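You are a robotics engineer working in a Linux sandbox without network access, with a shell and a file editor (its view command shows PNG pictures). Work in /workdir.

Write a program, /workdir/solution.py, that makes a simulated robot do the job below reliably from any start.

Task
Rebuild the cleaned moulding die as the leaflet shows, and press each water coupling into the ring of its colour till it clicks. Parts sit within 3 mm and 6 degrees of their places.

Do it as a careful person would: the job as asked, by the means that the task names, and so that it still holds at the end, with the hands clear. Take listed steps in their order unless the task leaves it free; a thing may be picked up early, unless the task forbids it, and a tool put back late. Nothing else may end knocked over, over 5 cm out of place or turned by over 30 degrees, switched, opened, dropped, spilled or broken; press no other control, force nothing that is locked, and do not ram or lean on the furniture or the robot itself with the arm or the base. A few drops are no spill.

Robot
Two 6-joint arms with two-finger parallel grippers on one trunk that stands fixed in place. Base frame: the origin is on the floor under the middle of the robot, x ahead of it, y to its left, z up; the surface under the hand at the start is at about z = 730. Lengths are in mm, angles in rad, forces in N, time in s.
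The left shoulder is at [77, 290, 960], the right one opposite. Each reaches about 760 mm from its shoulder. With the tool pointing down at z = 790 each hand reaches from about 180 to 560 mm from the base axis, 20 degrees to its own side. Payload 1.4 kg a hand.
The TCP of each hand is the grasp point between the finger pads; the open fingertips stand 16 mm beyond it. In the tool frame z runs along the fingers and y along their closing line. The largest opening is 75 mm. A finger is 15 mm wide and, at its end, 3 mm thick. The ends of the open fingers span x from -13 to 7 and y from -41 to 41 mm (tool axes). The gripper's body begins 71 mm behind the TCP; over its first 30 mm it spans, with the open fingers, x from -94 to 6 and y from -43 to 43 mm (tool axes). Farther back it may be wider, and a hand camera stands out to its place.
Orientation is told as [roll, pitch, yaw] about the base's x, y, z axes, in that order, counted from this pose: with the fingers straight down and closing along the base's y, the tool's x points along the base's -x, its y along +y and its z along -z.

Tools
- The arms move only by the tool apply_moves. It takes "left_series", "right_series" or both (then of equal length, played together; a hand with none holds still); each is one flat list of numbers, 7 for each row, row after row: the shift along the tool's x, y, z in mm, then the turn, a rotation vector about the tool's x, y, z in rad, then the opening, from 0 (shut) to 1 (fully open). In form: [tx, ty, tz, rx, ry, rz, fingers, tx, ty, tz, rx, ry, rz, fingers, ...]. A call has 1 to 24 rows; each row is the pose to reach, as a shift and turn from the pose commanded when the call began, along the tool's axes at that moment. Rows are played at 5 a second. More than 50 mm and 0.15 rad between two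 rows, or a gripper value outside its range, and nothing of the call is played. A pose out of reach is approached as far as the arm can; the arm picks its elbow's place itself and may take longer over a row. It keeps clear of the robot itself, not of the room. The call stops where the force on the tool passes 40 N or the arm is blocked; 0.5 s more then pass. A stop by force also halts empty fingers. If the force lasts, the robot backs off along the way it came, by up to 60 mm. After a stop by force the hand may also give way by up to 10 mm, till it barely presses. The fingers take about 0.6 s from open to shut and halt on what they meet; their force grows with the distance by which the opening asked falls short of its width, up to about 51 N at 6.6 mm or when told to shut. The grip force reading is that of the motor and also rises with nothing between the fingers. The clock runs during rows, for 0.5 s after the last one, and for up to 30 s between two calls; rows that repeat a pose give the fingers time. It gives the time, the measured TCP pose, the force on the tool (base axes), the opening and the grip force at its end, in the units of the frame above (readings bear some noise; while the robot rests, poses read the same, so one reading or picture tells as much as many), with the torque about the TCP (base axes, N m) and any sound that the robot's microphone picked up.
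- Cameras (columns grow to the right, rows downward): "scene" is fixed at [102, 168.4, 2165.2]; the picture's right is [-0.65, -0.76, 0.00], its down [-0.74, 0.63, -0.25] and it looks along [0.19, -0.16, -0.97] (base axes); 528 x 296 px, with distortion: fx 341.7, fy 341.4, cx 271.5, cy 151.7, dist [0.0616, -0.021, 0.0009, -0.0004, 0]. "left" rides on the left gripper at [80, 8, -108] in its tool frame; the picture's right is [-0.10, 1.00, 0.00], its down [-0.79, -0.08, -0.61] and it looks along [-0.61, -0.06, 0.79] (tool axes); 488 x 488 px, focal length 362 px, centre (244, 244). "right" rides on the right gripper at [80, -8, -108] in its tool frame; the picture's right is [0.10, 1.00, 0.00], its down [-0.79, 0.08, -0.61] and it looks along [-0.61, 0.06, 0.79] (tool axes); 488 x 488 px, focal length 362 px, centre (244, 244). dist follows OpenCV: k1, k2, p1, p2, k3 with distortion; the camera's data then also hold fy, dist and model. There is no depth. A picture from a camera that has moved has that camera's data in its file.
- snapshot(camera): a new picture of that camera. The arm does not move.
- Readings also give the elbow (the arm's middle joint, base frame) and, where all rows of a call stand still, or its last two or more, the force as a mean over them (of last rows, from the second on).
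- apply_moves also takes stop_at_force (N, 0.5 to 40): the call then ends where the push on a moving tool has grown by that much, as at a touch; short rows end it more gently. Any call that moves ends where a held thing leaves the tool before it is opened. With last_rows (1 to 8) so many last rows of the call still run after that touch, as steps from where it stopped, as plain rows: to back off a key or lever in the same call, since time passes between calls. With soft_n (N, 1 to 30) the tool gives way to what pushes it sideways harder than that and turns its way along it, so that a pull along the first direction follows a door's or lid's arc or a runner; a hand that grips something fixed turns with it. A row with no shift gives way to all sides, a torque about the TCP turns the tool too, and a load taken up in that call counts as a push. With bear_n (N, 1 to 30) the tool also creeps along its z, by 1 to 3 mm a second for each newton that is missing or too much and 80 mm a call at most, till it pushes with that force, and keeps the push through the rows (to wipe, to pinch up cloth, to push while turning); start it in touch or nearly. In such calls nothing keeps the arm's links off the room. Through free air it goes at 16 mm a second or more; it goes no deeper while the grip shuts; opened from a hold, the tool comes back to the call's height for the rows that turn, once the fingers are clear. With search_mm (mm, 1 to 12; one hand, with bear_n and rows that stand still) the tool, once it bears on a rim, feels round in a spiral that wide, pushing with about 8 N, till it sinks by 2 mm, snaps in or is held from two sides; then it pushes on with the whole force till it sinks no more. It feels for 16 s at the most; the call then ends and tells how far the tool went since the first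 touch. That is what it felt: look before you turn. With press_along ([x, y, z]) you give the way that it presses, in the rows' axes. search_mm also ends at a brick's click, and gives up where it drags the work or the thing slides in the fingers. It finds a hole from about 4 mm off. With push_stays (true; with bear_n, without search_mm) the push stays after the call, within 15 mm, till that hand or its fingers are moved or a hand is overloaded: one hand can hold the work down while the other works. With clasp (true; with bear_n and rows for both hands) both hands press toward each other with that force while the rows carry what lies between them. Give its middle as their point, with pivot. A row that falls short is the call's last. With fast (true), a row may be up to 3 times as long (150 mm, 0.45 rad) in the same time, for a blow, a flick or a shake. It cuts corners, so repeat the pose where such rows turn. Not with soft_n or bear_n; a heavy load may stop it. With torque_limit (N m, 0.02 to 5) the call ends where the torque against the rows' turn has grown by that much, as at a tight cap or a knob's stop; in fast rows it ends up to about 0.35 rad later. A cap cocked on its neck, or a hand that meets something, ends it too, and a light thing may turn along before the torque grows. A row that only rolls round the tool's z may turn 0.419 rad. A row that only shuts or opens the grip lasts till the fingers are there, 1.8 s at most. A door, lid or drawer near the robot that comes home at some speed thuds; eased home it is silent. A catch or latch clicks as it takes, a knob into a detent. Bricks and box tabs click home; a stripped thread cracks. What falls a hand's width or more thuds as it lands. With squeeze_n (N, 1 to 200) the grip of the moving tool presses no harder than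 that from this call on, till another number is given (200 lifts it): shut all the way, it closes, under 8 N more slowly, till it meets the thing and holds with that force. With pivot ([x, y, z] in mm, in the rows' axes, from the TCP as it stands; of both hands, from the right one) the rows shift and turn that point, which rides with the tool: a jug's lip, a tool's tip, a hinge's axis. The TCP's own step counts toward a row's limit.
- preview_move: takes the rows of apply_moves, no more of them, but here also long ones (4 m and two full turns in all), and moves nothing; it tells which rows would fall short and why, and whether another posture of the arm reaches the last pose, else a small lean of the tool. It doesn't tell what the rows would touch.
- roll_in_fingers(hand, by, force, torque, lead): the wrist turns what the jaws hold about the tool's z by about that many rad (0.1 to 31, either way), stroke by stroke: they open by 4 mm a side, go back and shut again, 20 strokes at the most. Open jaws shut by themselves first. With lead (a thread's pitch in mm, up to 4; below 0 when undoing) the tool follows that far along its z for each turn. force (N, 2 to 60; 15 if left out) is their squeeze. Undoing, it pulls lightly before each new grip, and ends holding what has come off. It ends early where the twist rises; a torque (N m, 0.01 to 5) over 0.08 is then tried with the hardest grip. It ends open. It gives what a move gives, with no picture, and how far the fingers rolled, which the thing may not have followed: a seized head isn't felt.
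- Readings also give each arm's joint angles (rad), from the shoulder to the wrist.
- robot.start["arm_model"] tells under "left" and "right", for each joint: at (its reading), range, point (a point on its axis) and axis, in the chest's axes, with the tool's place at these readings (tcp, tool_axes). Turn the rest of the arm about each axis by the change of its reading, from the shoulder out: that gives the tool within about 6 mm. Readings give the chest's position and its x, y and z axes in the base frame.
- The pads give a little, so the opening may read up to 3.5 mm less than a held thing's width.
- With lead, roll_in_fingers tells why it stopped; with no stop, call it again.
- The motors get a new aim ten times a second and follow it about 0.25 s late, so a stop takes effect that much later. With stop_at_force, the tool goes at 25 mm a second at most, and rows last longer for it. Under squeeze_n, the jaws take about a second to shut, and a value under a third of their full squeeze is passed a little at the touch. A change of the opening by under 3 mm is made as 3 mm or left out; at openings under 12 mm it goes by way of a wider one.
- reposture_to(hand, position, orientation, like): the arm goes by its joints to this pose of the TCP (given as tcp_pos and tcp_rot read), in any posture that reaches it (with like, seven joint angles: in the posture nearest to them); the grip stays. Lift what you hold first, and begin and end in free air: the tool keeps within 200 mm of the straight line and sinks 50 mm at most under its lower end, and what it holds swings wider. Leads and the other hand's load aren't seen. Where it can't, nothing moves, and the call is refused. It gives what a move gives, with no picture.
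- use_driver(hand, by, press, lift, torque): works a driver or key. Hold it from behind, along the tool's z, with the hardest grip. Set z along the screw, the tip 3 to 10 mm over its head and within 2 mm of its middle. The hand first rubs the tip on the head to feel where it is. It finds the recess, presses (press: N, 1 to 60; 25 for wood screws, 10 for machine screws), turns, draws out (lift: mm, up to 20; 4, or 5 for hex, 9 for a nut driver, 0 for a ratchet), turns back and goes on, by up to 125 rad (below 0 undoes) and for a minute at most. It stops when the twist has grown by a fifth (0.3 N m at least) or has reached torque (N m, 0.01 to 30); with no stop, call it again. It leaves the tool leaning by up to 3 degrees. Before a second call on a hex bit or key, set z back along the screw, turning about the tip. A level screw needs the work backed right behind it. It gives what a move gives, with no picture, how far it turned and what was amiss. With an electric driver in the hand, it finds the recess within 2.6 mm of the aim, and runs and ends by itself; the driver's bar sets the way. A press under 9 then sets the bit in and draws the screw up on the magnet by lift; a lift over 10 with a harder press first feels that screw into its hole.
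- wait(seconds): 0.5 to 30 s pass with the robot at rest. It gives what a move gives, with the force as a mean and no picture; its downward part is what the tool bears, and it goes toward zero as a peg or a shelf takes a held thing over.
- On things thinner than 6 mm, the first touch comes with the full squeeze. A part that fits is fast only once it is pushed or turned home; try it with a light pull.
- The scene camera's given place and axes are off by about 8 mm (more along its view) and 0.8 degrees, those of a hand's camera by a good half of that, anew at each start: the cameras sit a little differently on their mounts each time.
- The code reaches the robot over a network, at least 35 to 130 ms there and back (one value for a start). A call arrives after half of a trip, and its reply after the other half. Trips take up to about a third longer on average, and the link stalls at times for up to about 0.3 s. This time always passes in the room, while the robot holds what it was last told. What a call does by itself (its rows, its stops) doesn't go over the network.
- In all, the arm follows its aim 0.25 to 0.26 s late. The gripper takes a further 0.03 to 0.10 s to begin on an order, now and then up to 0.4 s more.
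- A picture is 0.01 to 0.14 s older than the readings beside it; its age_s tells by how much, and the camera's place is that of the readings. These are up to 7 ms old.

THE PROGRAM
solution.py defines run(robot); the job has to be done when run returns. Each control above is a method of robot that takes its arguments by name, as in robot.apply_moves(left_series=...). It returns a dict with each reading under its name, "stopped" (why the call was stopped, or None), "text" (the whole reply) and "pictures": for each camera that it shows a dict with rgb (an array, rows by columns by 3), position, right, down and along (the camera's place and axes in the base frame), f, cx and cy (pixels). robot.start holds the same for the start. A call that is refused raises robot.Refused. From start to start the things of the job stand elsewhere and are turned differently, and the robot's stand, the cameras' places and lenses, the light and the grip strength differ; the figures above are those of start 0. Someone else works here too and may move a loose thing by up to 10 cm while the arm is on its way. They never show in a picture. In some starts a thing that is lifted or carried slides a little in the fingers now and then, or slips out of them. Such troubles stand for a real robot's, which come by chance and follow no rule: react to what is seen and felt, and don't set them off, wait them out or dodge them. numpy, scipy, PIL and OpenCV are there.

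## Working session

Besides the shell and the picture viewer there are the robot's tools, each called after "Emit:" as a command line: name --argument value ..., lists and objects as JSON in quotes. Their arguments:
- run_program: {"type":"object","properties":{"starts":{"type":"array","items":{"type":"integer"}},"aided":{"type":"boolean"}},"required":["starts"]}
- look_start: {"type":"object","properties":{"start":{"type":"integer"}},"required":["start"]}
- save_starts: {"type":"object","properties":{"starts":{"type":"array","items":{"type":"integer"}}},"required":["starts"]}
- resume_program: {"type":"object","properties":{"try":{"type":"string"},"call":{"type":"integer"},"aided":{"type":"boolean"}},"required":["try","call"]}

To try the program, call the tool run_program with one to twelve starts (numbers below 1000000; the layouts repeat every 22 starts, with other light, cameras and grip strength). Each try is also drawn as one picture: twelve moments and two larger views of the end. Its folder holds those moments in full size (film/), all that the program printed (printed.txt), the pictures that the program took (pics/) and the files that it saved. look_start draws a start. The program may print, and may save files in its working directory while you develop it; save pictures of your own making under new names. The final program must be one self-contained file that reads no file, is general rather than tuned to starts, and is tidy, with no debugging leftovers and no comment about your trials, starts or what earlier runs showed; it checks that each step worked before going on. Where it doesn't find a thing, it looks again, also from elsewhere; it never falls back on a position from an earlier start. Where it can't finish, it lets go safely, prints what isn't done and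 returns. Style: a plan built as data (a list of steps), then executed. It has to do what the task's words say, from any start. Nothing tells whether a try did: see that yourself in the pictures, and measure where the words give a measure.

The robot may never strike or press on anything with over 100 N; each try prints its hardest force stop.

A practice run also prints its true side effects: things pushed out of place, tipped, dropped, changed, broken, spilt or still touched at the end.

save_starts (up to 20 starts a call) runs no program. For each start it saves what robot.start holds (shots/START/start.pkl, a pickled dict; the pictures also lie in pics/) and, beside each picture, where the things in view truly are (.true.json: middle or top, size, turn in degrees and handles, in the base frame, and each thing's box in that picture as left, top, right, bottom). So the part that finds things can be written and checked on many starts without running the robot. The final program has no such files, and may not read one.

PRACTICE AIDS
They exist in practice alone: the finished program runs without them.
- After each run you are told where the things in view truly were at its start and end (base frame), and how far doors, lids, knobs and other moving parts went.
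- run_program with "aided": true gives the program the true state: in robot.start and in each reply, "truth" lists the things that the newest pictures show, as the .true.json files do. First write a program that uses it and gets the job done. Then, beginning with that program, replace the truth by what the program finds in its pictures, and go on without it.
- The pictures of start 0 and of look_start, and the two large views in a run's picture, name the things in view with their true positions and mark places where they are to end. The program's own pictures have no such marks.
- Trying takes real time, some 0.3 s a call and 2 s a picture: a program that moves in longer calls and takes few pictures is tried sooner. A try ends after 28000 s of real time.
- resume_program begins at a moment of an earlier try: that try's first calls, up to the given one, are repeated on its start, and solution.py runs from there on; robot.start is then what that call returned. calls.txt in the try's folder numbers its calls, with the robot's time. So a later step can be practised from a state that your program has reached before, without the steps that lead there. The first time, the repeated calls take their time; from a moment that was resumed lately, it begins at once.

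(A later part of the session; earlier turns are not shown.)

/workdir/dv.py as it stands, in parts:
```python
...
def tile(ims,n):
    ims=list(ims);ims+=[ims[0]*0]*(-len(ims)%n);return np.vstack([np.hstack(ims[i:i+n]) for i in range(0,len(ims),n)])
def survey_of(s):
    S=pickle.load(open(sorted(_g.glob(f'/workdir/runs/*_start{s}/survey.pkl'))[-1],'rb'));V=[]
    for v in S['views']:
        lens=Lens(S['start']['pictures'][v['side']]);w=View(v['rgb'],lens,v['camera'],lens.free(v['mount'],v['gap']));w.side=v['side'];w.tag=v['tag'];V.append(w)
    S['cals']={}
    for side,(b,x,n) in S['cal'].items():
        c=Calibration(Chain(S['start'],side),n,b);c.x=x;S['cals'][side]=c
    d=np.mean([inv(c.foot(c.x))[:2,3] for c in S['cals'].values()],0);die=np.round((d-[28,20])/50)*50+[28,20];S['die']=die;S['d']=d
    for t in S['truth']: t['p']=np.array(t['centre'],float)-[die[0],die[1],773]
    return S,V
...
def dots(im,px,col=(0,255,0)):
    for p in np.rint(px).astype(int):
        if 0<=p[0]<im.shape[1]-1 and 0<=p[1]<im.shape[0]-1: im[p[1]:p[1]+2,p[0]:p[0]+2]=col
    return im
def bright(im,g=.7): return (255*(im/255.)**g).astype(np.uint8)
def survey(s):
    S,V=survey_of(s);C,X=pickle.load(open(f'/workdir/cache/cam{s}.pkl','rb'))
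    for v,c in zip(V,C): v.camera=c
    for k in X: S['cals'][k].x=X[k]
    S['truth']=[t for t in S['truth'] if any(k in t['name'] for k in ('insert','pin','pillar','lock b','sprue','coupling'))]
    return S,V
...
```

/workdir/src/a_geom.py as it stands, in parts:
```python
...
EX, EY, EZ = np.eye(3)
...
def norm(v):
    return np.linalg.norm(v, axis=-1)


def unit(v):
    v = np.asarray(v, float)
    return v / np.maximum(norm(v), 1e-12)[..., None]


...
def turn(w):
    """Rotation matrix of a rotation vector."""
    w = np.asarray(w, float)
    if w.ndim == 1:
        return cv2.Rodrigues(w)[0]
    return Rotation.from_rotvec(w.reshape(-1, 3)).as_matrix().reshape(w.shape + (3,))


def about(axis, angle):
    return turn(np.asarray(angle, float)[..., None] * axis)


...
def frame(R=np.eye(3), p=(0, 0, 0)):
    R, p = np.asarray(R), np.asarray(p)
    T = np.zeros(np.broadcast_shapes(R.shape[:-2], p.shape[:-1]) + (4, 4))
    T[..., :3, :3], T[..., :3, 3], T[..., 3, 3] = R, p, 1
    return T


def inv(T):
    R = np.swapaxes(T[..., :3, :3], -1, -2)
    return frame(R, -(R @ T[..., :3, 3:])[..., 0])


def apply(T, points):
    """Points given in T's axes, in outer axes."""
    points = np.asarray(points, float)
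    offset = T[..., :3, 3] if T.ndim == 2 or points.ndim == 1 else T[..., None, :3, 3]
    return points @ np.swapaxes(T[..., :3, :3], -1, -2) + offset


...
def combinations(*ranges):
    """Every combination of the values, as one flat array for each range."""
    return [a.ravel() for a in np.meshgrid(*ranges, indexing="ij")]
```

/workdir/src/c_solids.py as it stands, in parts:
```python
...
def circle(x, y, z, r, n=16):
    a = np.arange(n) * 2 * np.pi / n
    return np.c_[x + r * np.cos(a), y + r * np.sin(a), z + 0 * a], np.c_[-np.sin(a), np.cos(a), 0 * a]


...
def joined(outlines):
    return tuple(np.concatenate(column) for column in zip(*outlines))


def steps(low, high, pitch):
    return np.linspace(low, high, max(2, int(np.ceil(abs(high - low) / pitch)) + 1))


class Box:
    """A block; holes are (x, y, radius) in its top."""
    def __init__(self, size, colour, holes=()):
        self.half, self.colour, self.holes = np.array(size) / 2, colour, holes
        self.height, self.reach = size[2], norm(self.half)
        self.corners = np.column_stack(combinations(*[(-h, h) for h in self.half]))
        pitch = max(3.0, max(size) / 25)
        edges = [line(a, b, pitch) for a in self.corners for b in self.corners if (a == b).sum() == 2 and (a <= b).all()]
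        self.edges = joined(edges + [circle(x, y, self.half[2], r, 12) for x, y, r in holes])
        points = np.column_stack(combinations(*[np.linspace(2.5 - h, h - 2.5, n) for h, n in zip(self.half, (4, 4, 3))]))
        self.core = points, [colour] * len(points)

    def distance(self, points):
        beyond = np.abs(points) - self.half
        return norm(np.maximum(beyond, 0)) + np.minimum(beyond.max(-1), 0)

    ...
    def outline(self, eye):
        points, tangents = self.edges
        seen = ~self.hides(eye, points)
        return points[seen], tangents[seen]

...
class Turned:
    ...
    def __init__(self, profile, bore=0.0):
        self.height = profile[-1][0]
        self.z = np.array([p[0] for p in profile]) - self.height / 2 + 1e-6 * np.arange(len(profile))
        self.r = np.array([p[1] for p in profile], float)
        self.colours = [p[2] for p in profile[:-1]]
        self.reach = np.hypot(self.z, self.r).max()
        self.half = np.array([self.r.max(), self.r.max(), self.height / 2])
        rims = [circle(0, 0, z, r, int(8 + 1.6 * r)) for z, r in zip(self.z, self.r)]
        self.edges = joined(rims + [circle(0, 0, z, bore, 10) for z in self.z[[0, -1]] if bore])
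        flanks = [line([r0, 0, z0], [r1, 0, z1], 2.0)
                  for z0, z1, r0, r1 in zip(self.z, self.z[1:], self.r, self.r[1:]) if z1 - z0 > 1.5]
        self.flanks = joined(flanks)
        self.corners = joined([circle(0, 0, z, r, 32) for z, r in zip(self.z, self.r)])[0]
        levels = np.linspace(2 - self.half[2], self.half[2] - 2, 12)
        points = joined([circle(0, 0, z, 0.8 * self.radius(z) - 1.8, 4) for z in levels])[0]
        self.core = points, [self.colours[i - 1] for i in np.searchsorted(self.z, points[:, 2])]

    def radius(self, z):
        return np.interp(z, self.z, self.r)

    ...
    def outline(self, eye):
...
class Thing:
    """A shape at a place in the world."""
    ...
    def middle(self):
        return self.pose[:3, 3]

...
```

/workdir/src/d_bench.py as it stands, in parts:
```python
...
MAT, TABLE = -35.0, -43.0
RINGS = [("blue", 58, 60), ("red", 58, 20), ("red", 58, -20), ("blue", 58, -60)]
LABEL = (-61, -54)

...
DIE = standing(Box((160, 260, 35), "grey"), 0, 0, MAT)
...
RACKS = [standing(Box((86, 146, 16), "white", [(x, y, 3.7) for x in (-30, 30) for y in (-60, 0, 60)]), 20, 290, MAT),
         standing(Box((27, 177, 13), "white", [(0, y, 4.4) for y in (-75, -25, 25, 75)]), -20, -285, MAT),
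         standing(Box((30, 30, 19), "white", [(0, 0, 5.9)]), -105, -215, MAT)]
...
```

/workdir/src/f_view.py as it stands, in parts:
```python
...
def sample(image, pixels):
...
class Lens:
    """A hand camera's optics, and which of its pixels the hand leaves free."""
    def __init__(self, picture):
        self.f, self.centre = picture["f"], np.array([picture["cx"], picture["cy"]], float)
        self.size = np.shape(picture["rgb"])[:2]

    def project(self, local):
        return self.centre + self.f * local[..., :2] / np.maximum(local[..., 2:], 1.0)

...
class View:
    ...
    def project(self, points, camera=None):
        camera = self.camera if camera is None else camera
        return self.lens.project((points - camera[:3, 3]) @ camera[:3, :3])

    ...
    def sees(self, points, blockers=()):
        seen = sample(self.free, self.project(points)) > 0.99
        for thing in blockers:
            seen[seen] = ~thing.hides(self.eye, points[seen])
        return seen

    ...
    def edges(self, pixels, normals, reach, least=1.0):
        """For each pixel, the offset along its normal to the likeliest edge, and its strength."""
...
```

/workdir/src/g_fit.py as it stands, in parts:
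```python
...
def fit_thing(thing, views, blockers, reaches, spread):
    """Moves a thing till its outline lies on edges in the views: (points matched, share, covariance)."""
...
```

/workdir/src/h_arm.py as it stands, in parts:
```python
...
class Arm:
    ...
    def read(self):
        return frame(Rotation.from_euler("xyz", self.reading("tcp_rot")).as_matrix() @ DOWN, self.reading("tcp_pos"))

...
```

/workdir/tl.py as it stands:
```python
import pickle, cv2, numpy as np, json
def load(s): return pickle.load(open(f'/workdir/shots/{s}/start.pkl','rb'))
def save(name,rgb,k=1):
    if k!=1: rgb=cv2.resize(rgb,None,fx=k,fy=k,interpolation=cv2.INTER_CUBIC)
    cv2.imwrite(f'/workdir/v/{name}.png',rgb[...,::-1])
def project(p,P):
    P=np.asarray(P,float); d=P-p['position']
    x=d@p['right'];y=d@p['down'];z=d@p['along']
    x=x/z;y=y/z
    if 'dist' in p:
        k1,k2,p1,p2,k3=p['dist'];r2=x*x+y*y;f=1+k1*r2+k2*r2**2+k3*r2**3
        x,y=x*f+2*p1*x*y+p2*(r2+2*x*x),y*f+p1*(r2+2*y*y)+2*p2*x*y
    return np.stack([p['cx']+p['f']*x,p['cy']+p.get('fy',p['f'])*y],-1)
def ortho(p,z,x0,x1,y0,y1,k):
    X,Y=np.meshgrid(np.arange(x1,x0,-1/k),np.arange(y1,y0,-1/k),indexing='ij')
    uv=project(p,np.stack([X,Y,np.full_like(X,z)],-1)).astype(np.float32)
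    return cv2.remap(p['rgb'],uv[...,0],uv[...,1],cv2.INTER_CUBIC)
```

View /workdir/v/m.png

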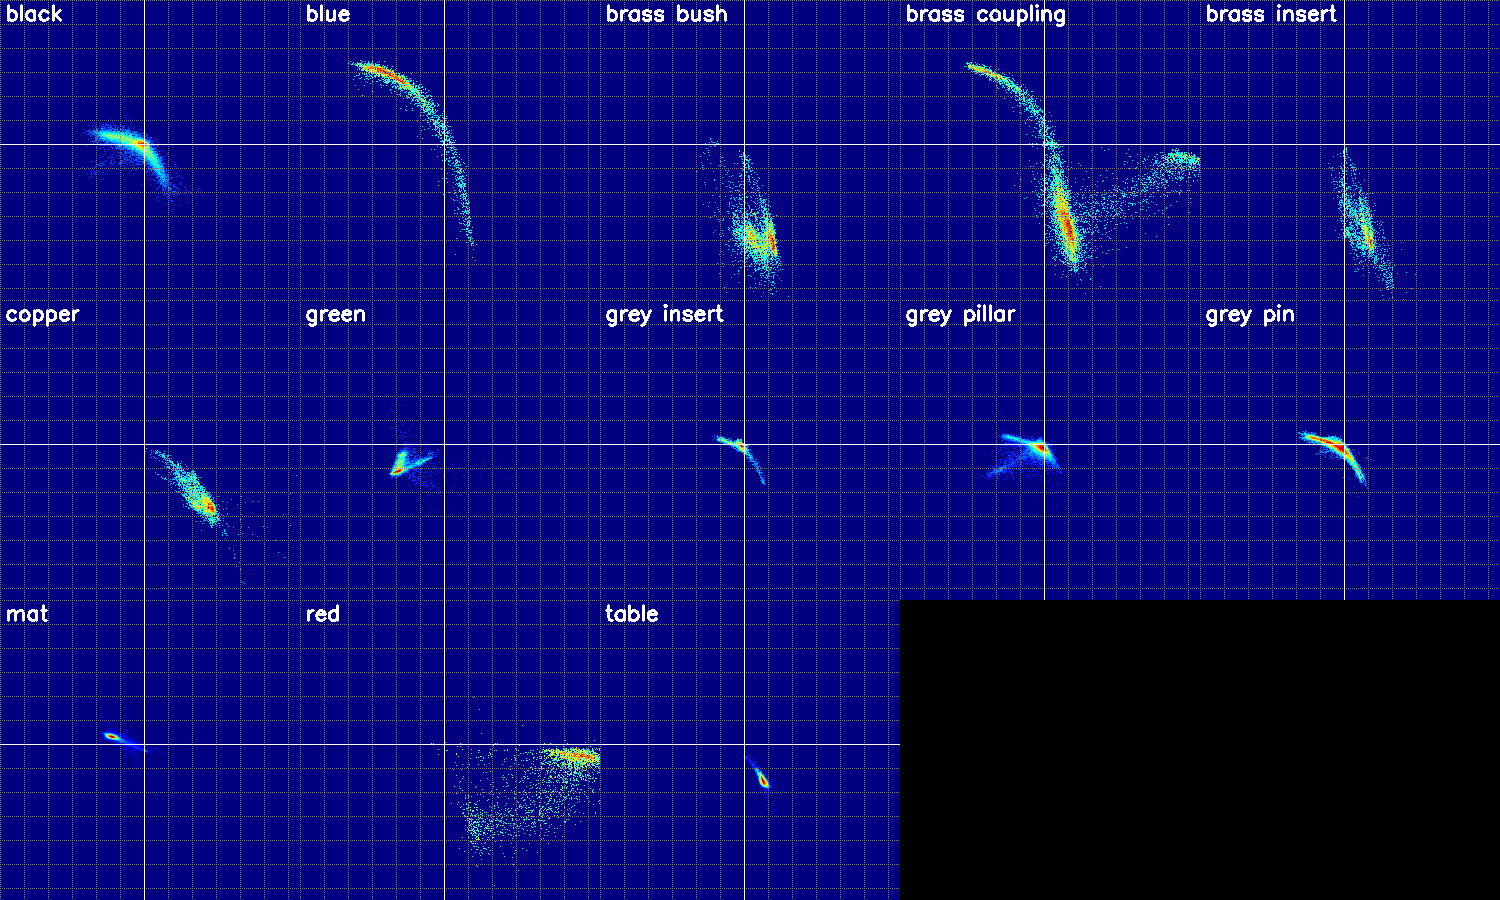

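```bash
cd /workdir; cat > src/g_votes.py <<'E'


# ------------------------------------------------------- colours seen in space

UNSEEN, FLOOR, OTHER = 0, 1, 2
COLOURS = {"grey": 3, "black": 4, "brass": 5, "copper": 6, "red": 7, "blue": 8}
MAT_COLOUR = np.array([68, 90, 95.5])
TINTS = [(FLOOR, -0.25, 0.06), (FLOOR, 0.15, -0.27), (FLOOR, 0.19, -0.36), (FLOOR, -0.34, -0.2), (3, -0.04, -0.02),
         (5, 0.17, -0.7), (5, -0.05, -0.65), (6, 0.45, -0.42), (7, 0.9, -0.15), (8, -0.35, 0.45)]


def balance(views):
    """Sets the colour gain of the views' camera from the mat."""
    x, y = combinations(steps(-180, 120, 10), steps(-410, 410, 10))
    points = np.c_[x, y, 0 * x + MAT]
    seen = [sample(view.smooth, view.project(points[view.sees(points, [DIE] + RACKS)])) for view in views]
    views[0].lens.gain = MAT_COLOUR / np.median(np.vstack(seen), 0)


def silhouette(view, things):
    mask = np.zeros(view.lens.size, np.uint8)
    for thing in things:
        local = apply(inv(view.camera) @ thing.pose, thing.shape.edges[0])
        local = local[local[:, 2] > 20]
        if len(local) > 2:
            cv2.fillConvexPoly(mask, cv2.convexHull(np.rint(view.lens.project(local)).astype(np.int32)), 1)
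    return cv2.dilate(mask, np.ones((5, 5), np.uint8)) > 0


def labels(view, plain=(), printed=()):
    """Each pixel's colour; grey counts for nothing on the plain things, nor any colour on the printed ones."""
    rgb = view.smooth * view.lens.gain.astype(np.float32)
    tone = np.log(rgb + 8)
    red, blue = tone[..., 0] - tone[..., 1], tone[..., 2] - tone[..., 1]
    nearest = np.argmin([(red - a) ** 2 + (blue - b) ** 2 for _, a, b in TINTS], 0)
    label = np.array([tint[0] for tint in TINTS], np.uint8)[nearest]
    label[(rgb.max(-1) < 46) & (label <= COLOURS["grey"])] = COLOURS["black"]
    label[silhouette(view, plain) & (label == COLOURS["grey"]) | silhouette(view, printed) & (label != FLOOR)] = OTHER
    return label * (view.free > 0.5)


class Votes:
    """For each cell of space and each colour: how well the views agree that the colour is there."""

    def __init__(self, views, low, high, pitch, plain=(), printed=()):
        self.low, self.pitch = np.array(low, float), pitch
        self.size = np.ceil((np.array(high) - low) / pitch).astype(int) + 1
        packed = np.zeros(self.size[[2, 0, 1]], np.uint64)
        bits = np.uint64(1) << np.arange(9, dtype=np.uint64) * np.uint64(7)
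        bits[UNSEEN] = 0
        for view in views:
            label, (cx, cy) = labels(view, plain, printed), view.lens.centre
            P = np.array([[view.lens.f, 0, cx], [0, view.lens.f, cy], [0, 0, 1]]) @ inv(view.camera)[:3]
            for k, layer in enumerate(packed):
                H = np.c_[P[:, 1] * pitch, P[:, 0] * pitch, P @ [*self.low[:2], self.low[2] + k * pitch, 1]]
                seen = cv2.warpPerspective(label, H, layer.shape[::-1], flags=cv2.WARP_INVERSE_MAP | cv2.INTER_NEAREST)
                depth = H[2, 0] * np.arange(layer.shape[1]) + H[2, 1] * np.arange(layer.shape[0])[:, None] + H[2, 2]
                layer += bits[seen * ((depth > 40) & (depth < 520))]
        counts = [(packed >> np.uint64(7 * i)).astype(np.uint8) & 127 for i in range(9)]
        rest = 0.3 * sum(counts) + 1.2 * counts[FLOOR] + 1
        self.share = {name: (counts[i] / (0.7 * counts[i] + rest)).astype(np.float16) for name, i in COLOURS.items()}
        self.floor = (counts[FLOOR] / (sum(counts) + 0.5)).astype(np.float16)

    def cells(self, points):
        index = np.clip(np.rint((points - self.low) / self.pitch).astype(int), 0, self.size - 1)
        return index[..., 2], index[..., 0], index[..., 1]

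    def agreement(self, shape, poses):
        """How well a shape at each pose is filled with its colours and has none of them round it."""
        (core, colours), (halo, beside) = shape.core, shape.halo
        score = 0
        for colour in set(colours):
            inner, outer = core[np.array(colours) == colour], halo[np.array(beside) == colour]
            score += self.share[colour][self.cells(apply(poses, inner))].sum(-1, dtype=np.float32) / len(core)
            score -= self.share[colour][self.cells(apply(poses, outer))].sum(-1, dtype=np.float32) / len(halo)
        return score
E
python3 - <<'E'
s=open('/workdir/src/c_solids.py').read()
s=s.replace('''        self.core = points, [colour] * len(points)
''','''        self.core = points, [colour] * len(points)
        points = np.column_stack(combinations(*[(-h - 4, -0.6 * h, 0.6 * h, h + 4) for h in self.half]))
        points = points[(np.abs(points) > self.half).sum(1) == 1]
        self.halo = points, [colour] * len(points)
''')
s=s.replace('''        self.core = points, [self.colours[i - 1] for i in np.searchsorted(self.z, points[:, 2])]
''','''        self.core = self.painted(points)
        ends = [circle(0, 0, z + 5 * np.sign(z), 2, 3) for z in self.z[[0, -1]]]
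        self.halo = self.painted(joined([circle(0, 0, z, self.radius(z) + 3.5, 5) for z in levels] + ends)[0])

    def painted(self, points):
        return points, [self.colours[i - 1] for i in np.searchsorted(self.z[:-1], points[:, 2]).clip(1)]
''')
open('/workdir/src/c_solids.py','w').write(s)
s=open('/workdir/src/f_view.py').read()
s=s.replace('''        self.size = np.shape(picture["rgb"])[:2]
''','''        self.size, self.gain = np.shape(picture["rgb"])[:2], np.ones(3)
''')
open('/workdir/src/f_view.py','w').write(s)
s=open('/workdir/dv.py').read()
s=s.replace("lens=Lens(S['start']['pictures'][v['side']]);","lens=LL[v['side']];").replace(";V=[]\n    for v in S['views']",";V=[];LL={k:Lens(S['start']['pictures'][k]) for k in ('left','right')}\n    for v in S['views']")
s=s.replace("    for k in X: S['cals']","    for k in X: balance([v for v in V if v.side==k])\n    for k in X: S['cals']")
open('/workdir/dv.py','w').write(s)
E
cat > t2.py <<'E'
exec(open('dv.py').read())
ims=[]
for s in (2,10,14):
    S,V=survey(s);t=time.time();W=Votes(V,[-240,-700,TABLE+1],[380,560,42],2.5,RACKS+[DIE]);print(time.time()-t)
    pal=dict(grey=(200,200,200),black=(160,0,200),brass=(255,220,0),copper=(255,120,0),red=(255,0,0),blue=(0,90,255))
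    row=[]
    for z in (-27,-8):
        k=int((z-W.low[2])/2.5);im=sum(W.share[c][k].astype(float)[...,None]*p for c,p in pal.items());row.append(np.clip(im,0,255).astype(np.uint8)[::-1,::-1])
    ims.append(np.hstack(row))
save('m',np.vstack(ims),1.8)
E
(ulimit -v 2500000; timeout 550 python3 t2.py)
```

```text
1.7985913753509521
1.5749497413635254
1.61920166015625
```

View /workdir/v/m.png

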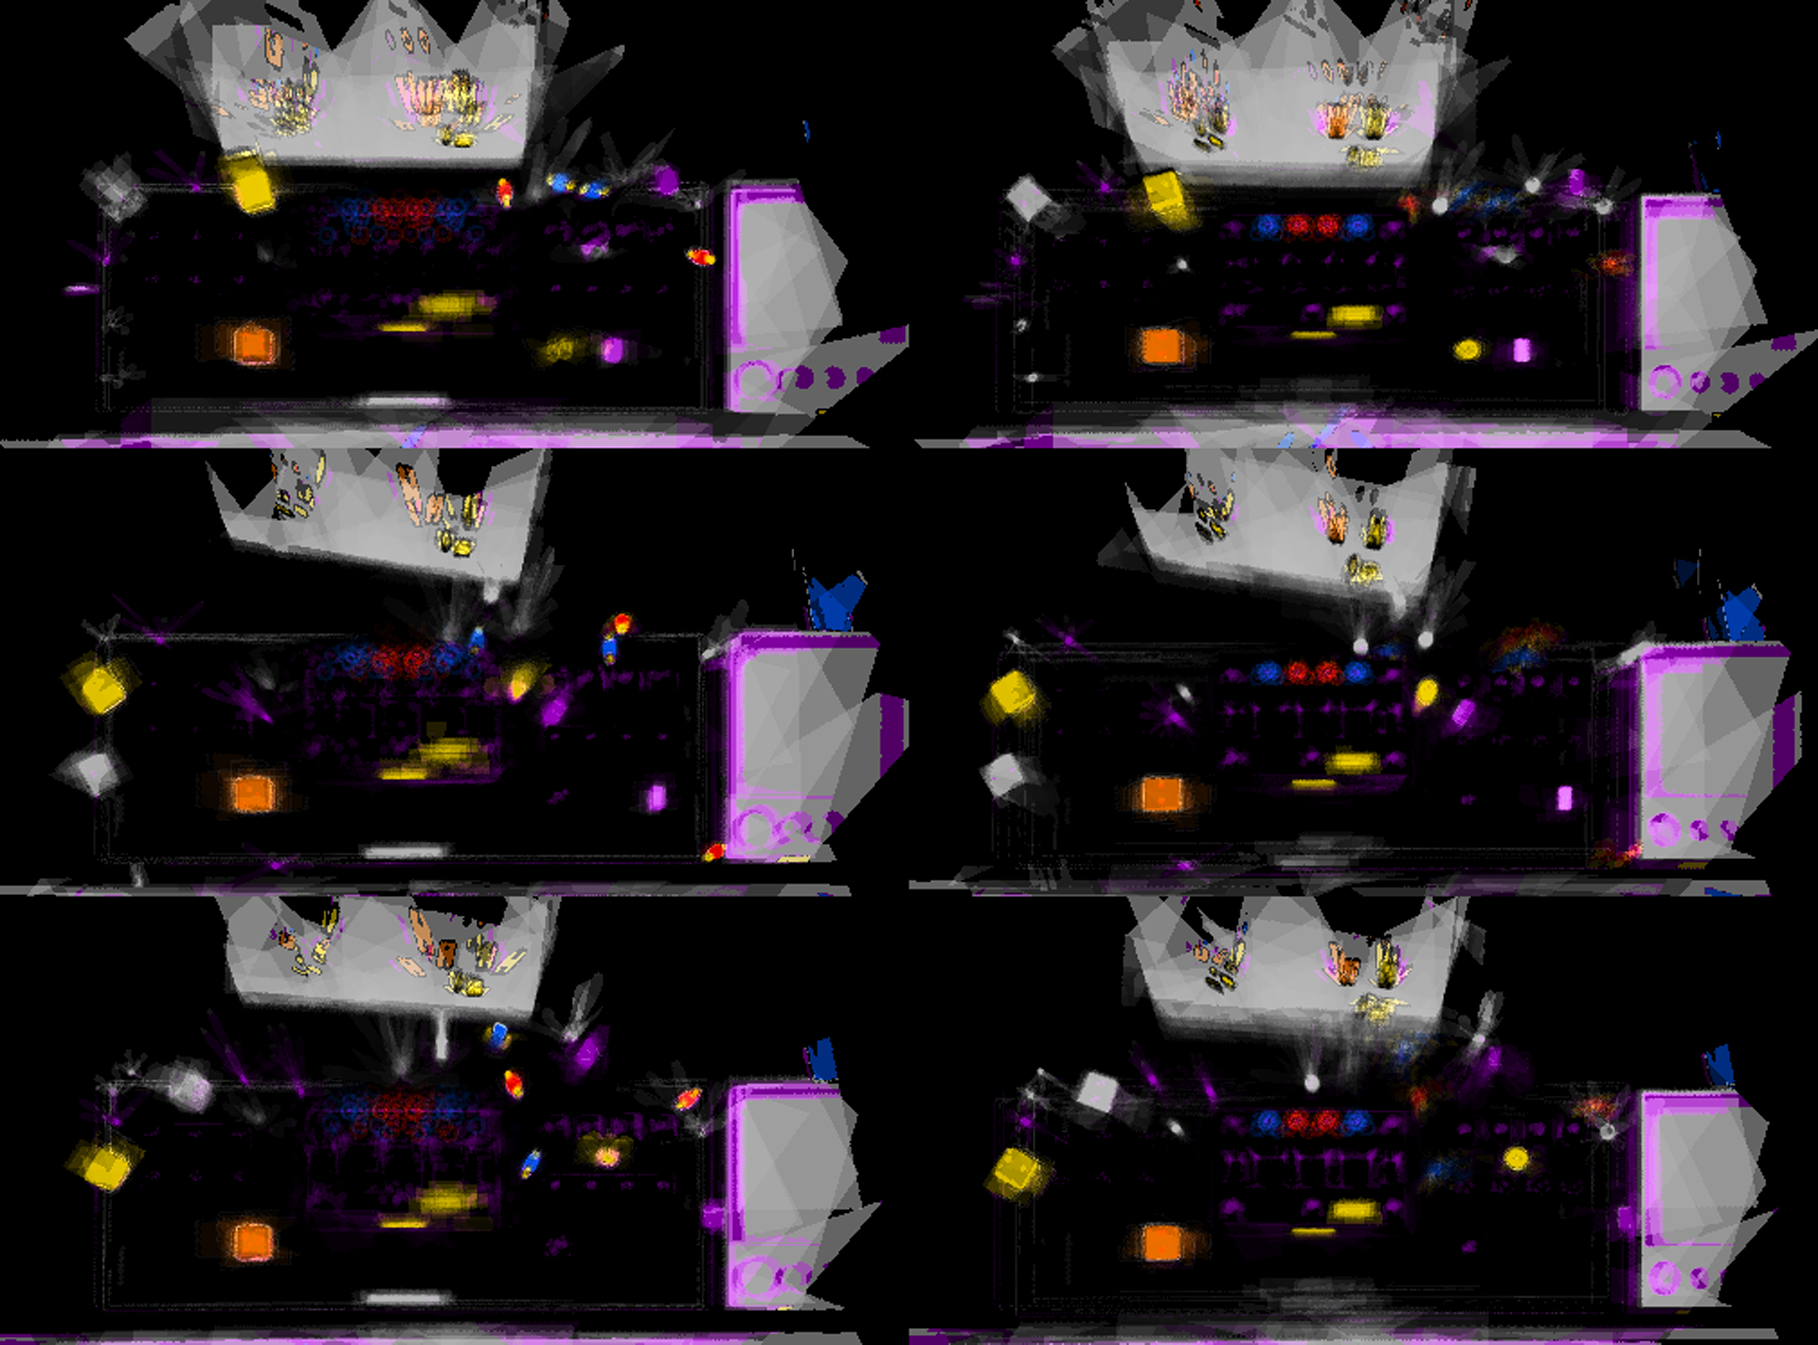

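```bash
cd /workdir; cat >> src/g_votes.py <<'E'


def find_face(votes, width, xs, ys, headings):
    """The frame at the foot of a wide thing's near face, x pointing into it, and how clearly it stands out."""
    inner = [[5, y, 0] for y in steps(8 - width / 2, width / 2 - 8, 30)]
    outer = [[-5, y, 0] for _, y, _ in inner]
    for x, side in zip(*combinations([10, 20, 30, 40], [-1, 1])):
        inner.append([x, side * (width / 2 - 5), 0])
        outer.append([x, side * (width / 2 + 5), 0])
    x, y, heading = combinations(xs, ys, headings)
    faces = frame(about(EZ, heading), np.c_[x, y, 0 * x + TABLE])
    contrast = (votes.floor[votes.cells(apply(faces, outer))] - votes.floor[votes.cells(apply(faces, inner))]).mean(1)
    return faces[contrast.argmax()], contrast.max()


def find_furniture(views):
    """The leaflet on its stand behind the mat and the case beside it, as far as they are there."""
    votes = Votes(views, [-300, -720, TABLE + 1], [420, 720, TABLE + 1], 3.0)
    wanted = [("leaflet", Box((297, 420, 4), "grey"), frame(turn(-LEAFLET_TILT * EY)) @ frame(p=[148.5, 0, -2]),
               steps(120, 340, 4), steps(-400, 400, 5), steps(-0.4, 0.4, 0.025)),
              ("case", Box((226, 306, 30), "grey"), frame(p=[113, 0, 15]),
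               steps(-140, 70, 5), steps(-560, -425, 4), steps(-0.3, 0.3, 0.025) - np.pi / 2)]
    found = []
    for name, shape, offset, *ranges in wanted:
        face, contrast = find_face(votes, 2 * shape.half[1], *ranges)
        if contrast > 0.15:
            found.append(Thing(shape, face @ offset, name))
            fit_thing(found[-1], views, [DIE], (7, 5, 3, 2), [4, 4, 0.3, 0.001, 0.001, 0.02])
    return found
E
sed -i 's/^LABEL = (-61, -54)/LABEL = (-61, -54)\nLEAFLET_TILT = np.radians(63)/' src/d_bench.py
cat > t2.py <<'E'
exec(open('dv.py').read())
ims=[]
for s in range(20):
    S,V=survey(s);t=time.time();F=find_furniture(V);o=[]
    for f in F:
        p=f.pose;r=fit_thing(f,V,[DIE],(7,5,3,2),[4,4,4,.05,.05,.05]);face=apply(f.pose,[-f.shape.half[0],0,2 if f.name=='leaflet' else -15])
        o+=[f.name,face.round(0),np.degrees([np.arcsin(f.pose[2,0]),np.arctan2(-f.pose[0,1],f.pose[1,1])]).round(1),round(r[1],2)]
    print(s,*o,round(time.time()-t,1))
    if s in(2,10,14):
        for f in F:
          for v in sorted(V,key=lambda v:-v.sees(f.outline(v.eye)[0]).sum())[:2]:
            P=f.outline(v.eye)[0];ims.append(dots(v.rgb.copy(),v.project(P[v.sees(P)])))
save('m',tile(ims,4))
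E
(ulimit -v 2500000; timeout 550 python3 t2.py)
```

```text
0 leaflet [234.  21. -38.] [59.8 -9.7] 0.83 case [ -37. -454.  -43.] [ -0.5 -90. ] 0.73 2.0
1 leaflet [225.   4. -38.] [60.  13.6] 0.88 case [ -37. -454.  -43.] [ -0.5 -89.9] 0.73 1.7
2 leaflet [169.  43. -38.] [60.4 -0.5] 0.89 case [  -1. -454.  -43.] [ -0.7 -90.1] 0.46 1.5
3 leaflet [218.   3. -38.] [60.3 -3.6] 0.9 case [ -37. -455.  -43.] [  1.6 -90.1] 0.56 1.7
4 leaflet [208.   2. -38.] [60.5  6.3] 0.95 case [ -37. -454.  -43.] [ -0.4 -90. ] 0.68 1.4
5 leaflet [244.  33. -38.] [60.1 13.8] 0.93 case [ -37. -455.  -42.] [  0.7 -90. ] 0.74 1.6
6 leaflet [231.  22. -38.] [60.2  8.9] 0.89 case [ -43. -454.  -42.] [ -0.6 -89.9] 0.63 1.6
7 leaflet [204. 134. -38.] [60.6 -1.7] 0.94 case [ -37. -454.  -43.] [  0.5 -90. ] 0.74 1.9
8 leaflet [236.  44. -38.] [60.4  9.2] 0.94 case [ -37. -454.  -42.] [ -0.5 -89.9] 0.56 1.6
9 leaflet [188.  -7. -38.] [60.3  0.3] 0.92 case [ -43. -454.  -43.] [ -0.5 -90. ] 0.72 1.8
10 leaflet [241.  44. -39.] [60.7 -8.5] 0.89 case [ -37. -454.  -43.] [  0.2 -90.1] 0.68 1.5
11 leaflet [170. 121. -38.] [60.3 -4.8] 0.89 case [ -37. -454.  -43.] [ -0.5 -90. ] 0.63 1.8
12 leaflet [229.  87. -38.] [60.8 -4.7] 0.89 case [ -37. -454.  -43.] [ -0.5 -90. ] 0.65 1.6
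13 leaflet [235. -23. -38.] [60.7 10.6] 0.93 case [ -37. -454.  -43.] [ -0.6 -90.1] 0.6 1.8
14 leaflet [243.  28. -38.] [60.3 -4. ] 0.92 case [ -37. -454.  -43.] [ -0.6 -90. ] 0.71 1.6
15 leaflet [212.  -2. -38.] [60.7  9. ] 0.96 case [ -37. -454.  -43.] [  0.3 -90. ] 0.71 1.8
16 leaflet [201.  73. -38.] [60.3  5.7] 0.93 case [ -37. -454.  -42.] [ -0.5 -89.9] 0.75 1.6
17 leaflet [204.  76. -38.] [60.2 -1.2] 0.88 case [ -37. -454.  -43.] [ -0.4 -89.9] 0.69 1.8
18 leaflet [251.  57. -38.] [ 60.6 -13.8] 0.96 case [ -37. -454.  -43.] [ -0.5 -90. ] 0.73 1.8
19 leaflet [223.  45. -38.] [60.5 -0.2] 0.92 case [ -37. -454.  -43.] [  0.2 -90. ] 0.81 1.6
```

View /workdir/v/m.png

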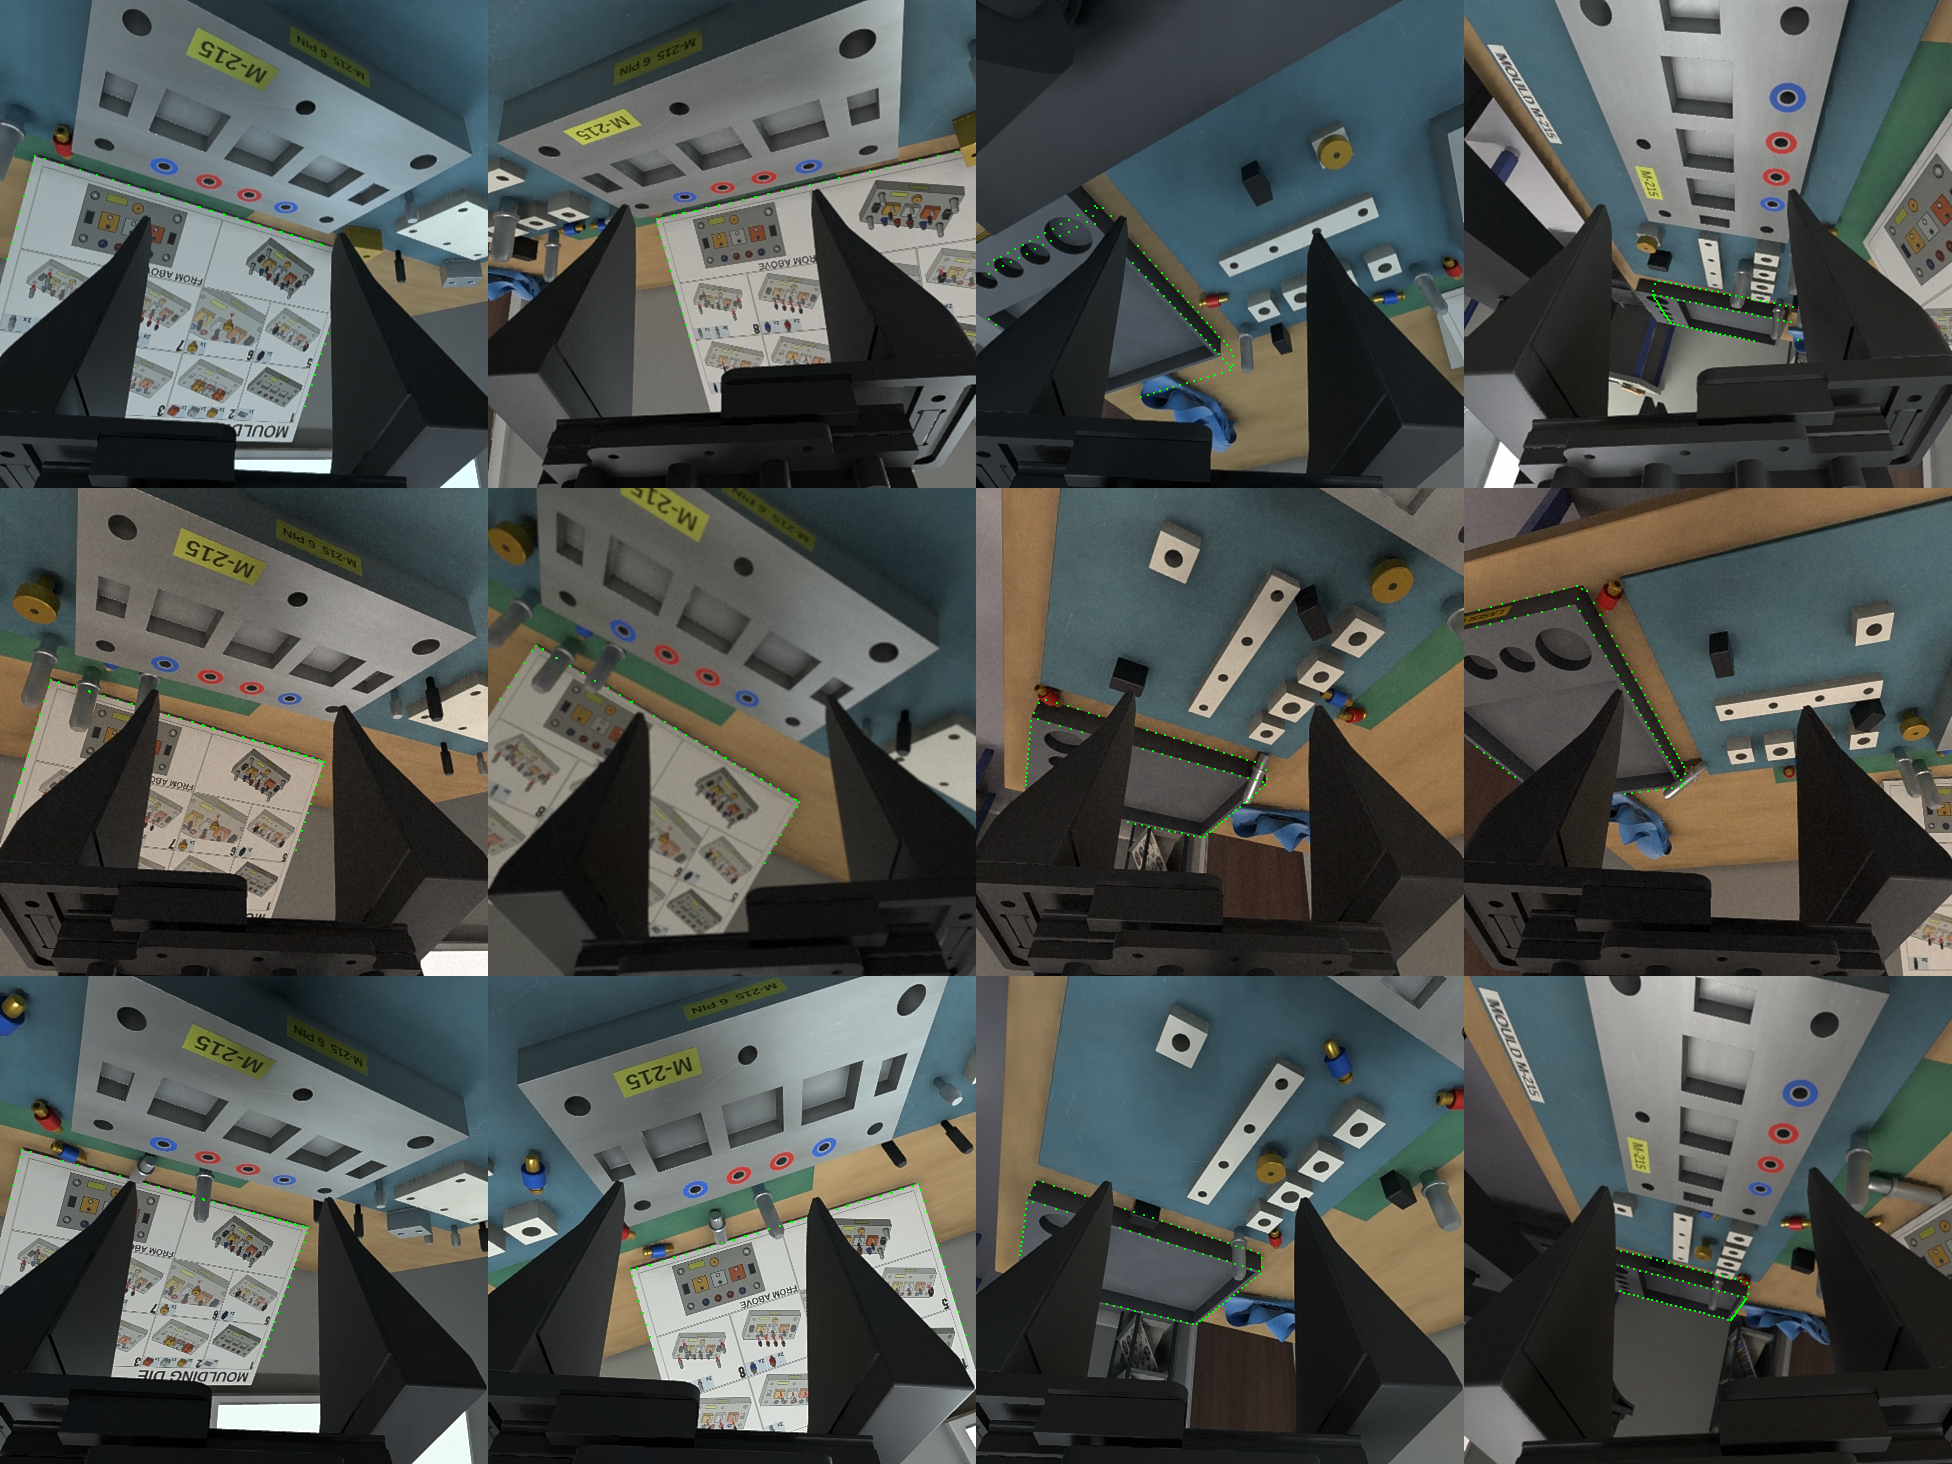

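```bash
cd /workdir; sed -i 's/^LEAFLET_TILT = np.radians(63)/LEAFLET_TILT = np.radians(60.3)/' src/d_bench.py
python3 - <<'E'
s=open('/workdir/src/g_votes.py').read()
s=s.replace("frame(turn(-LEAFLET_TILT * EY)) @ frame(p=[148.5, 0, -2])","frame(turn(-LEAFLET_TILT * EY), [3, 0, 5]) @ frame(p=[148.5, 0, -2])")
s=s.replace("combinations([10, 20, 30, 40], [-1, 1])","combinations(steps(5, 45, 4), [-1, 1])")
s=s.replace("(7, 5, 3, 2), [4, 4, 0.3,","(12, 9, 7, 5, 3, 2), [8, 8, 0.3,")
open('/workdir/src/g_votes.py','w').write(s)
E
cat > t2.py <<'E'
exec(open('dv.py').read())
ims=[];FF={}
for s in range(20):
    S,V=survey(s);t=time.time();F=find_furniture(V);o=[];FF[s]=[(f.name,f.shape.half*2,f.pose) for f in F]
    print(s,F[1].middle.round(0),end=' ')
    f=F[0];a,b=np.meshgrid(np.arange(-55,-148,-.5),np.arange(10,-200,-.5),indexing='ij');P=apply(f.pose,np.stack([a,b,0*a+2],-1).reshape(-1,3)).reshape(a.shape+(3,))
    v=max(V,key=lambda v:v.sees(P[::9,::9].reshape(-1,3)).mean()**3/norm(v.eye-P[50,200])*abs(unit(v.eye-P[50,200])@f.pose[:3,2]))
    ims.append(bright(cv2.remap(v.rgb,v.project(P).astype(np.float32),None,cv2.INTER_CUBIC)))
pickle.dump(FF,open('cache/furn.pkl','wb'))
save('m',tile(ims,4))
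E
(ulimit -v 2500000; timeout 550 python3 t2.py)
cat >> dv.py <<'E'
def furniture(s): return [Thing(Box(z,'grey'),p,n) for n,z,p in pickle.load(open('/workdir/cache/furn.pkl','rb'))[s]]
E
```

```text
0 [ -37. -567.  -28.] 1 [ -37. -567.  -28.] 2 [  -2. -567.  -28.] 3 [ -36. -567.  -28.] 4 [ -37. -567.  -28.] 5 [ -37. -568.  -28.] 6 [ -43. -567.  -28.] 7 [ -37. -567.  -28.] 8 [ -37. -567.  -28.] 9 [ -37. -567.  -28.] 10 [ -37. -567.  -28.] 11 [ -37. -567.  -28.] 12 [ -37. -567.  -28.] 13 [ -37. -567.  -28.] 14 [ -37. -567.  -28.] 15 [ -37. -567.  -28.] 16 [ -38. -569.  -28.] 17 [ -37. -567.  -28.] 18 [ -37. -567.  -28.] 19 [ -37. -567.  -28.] 
```

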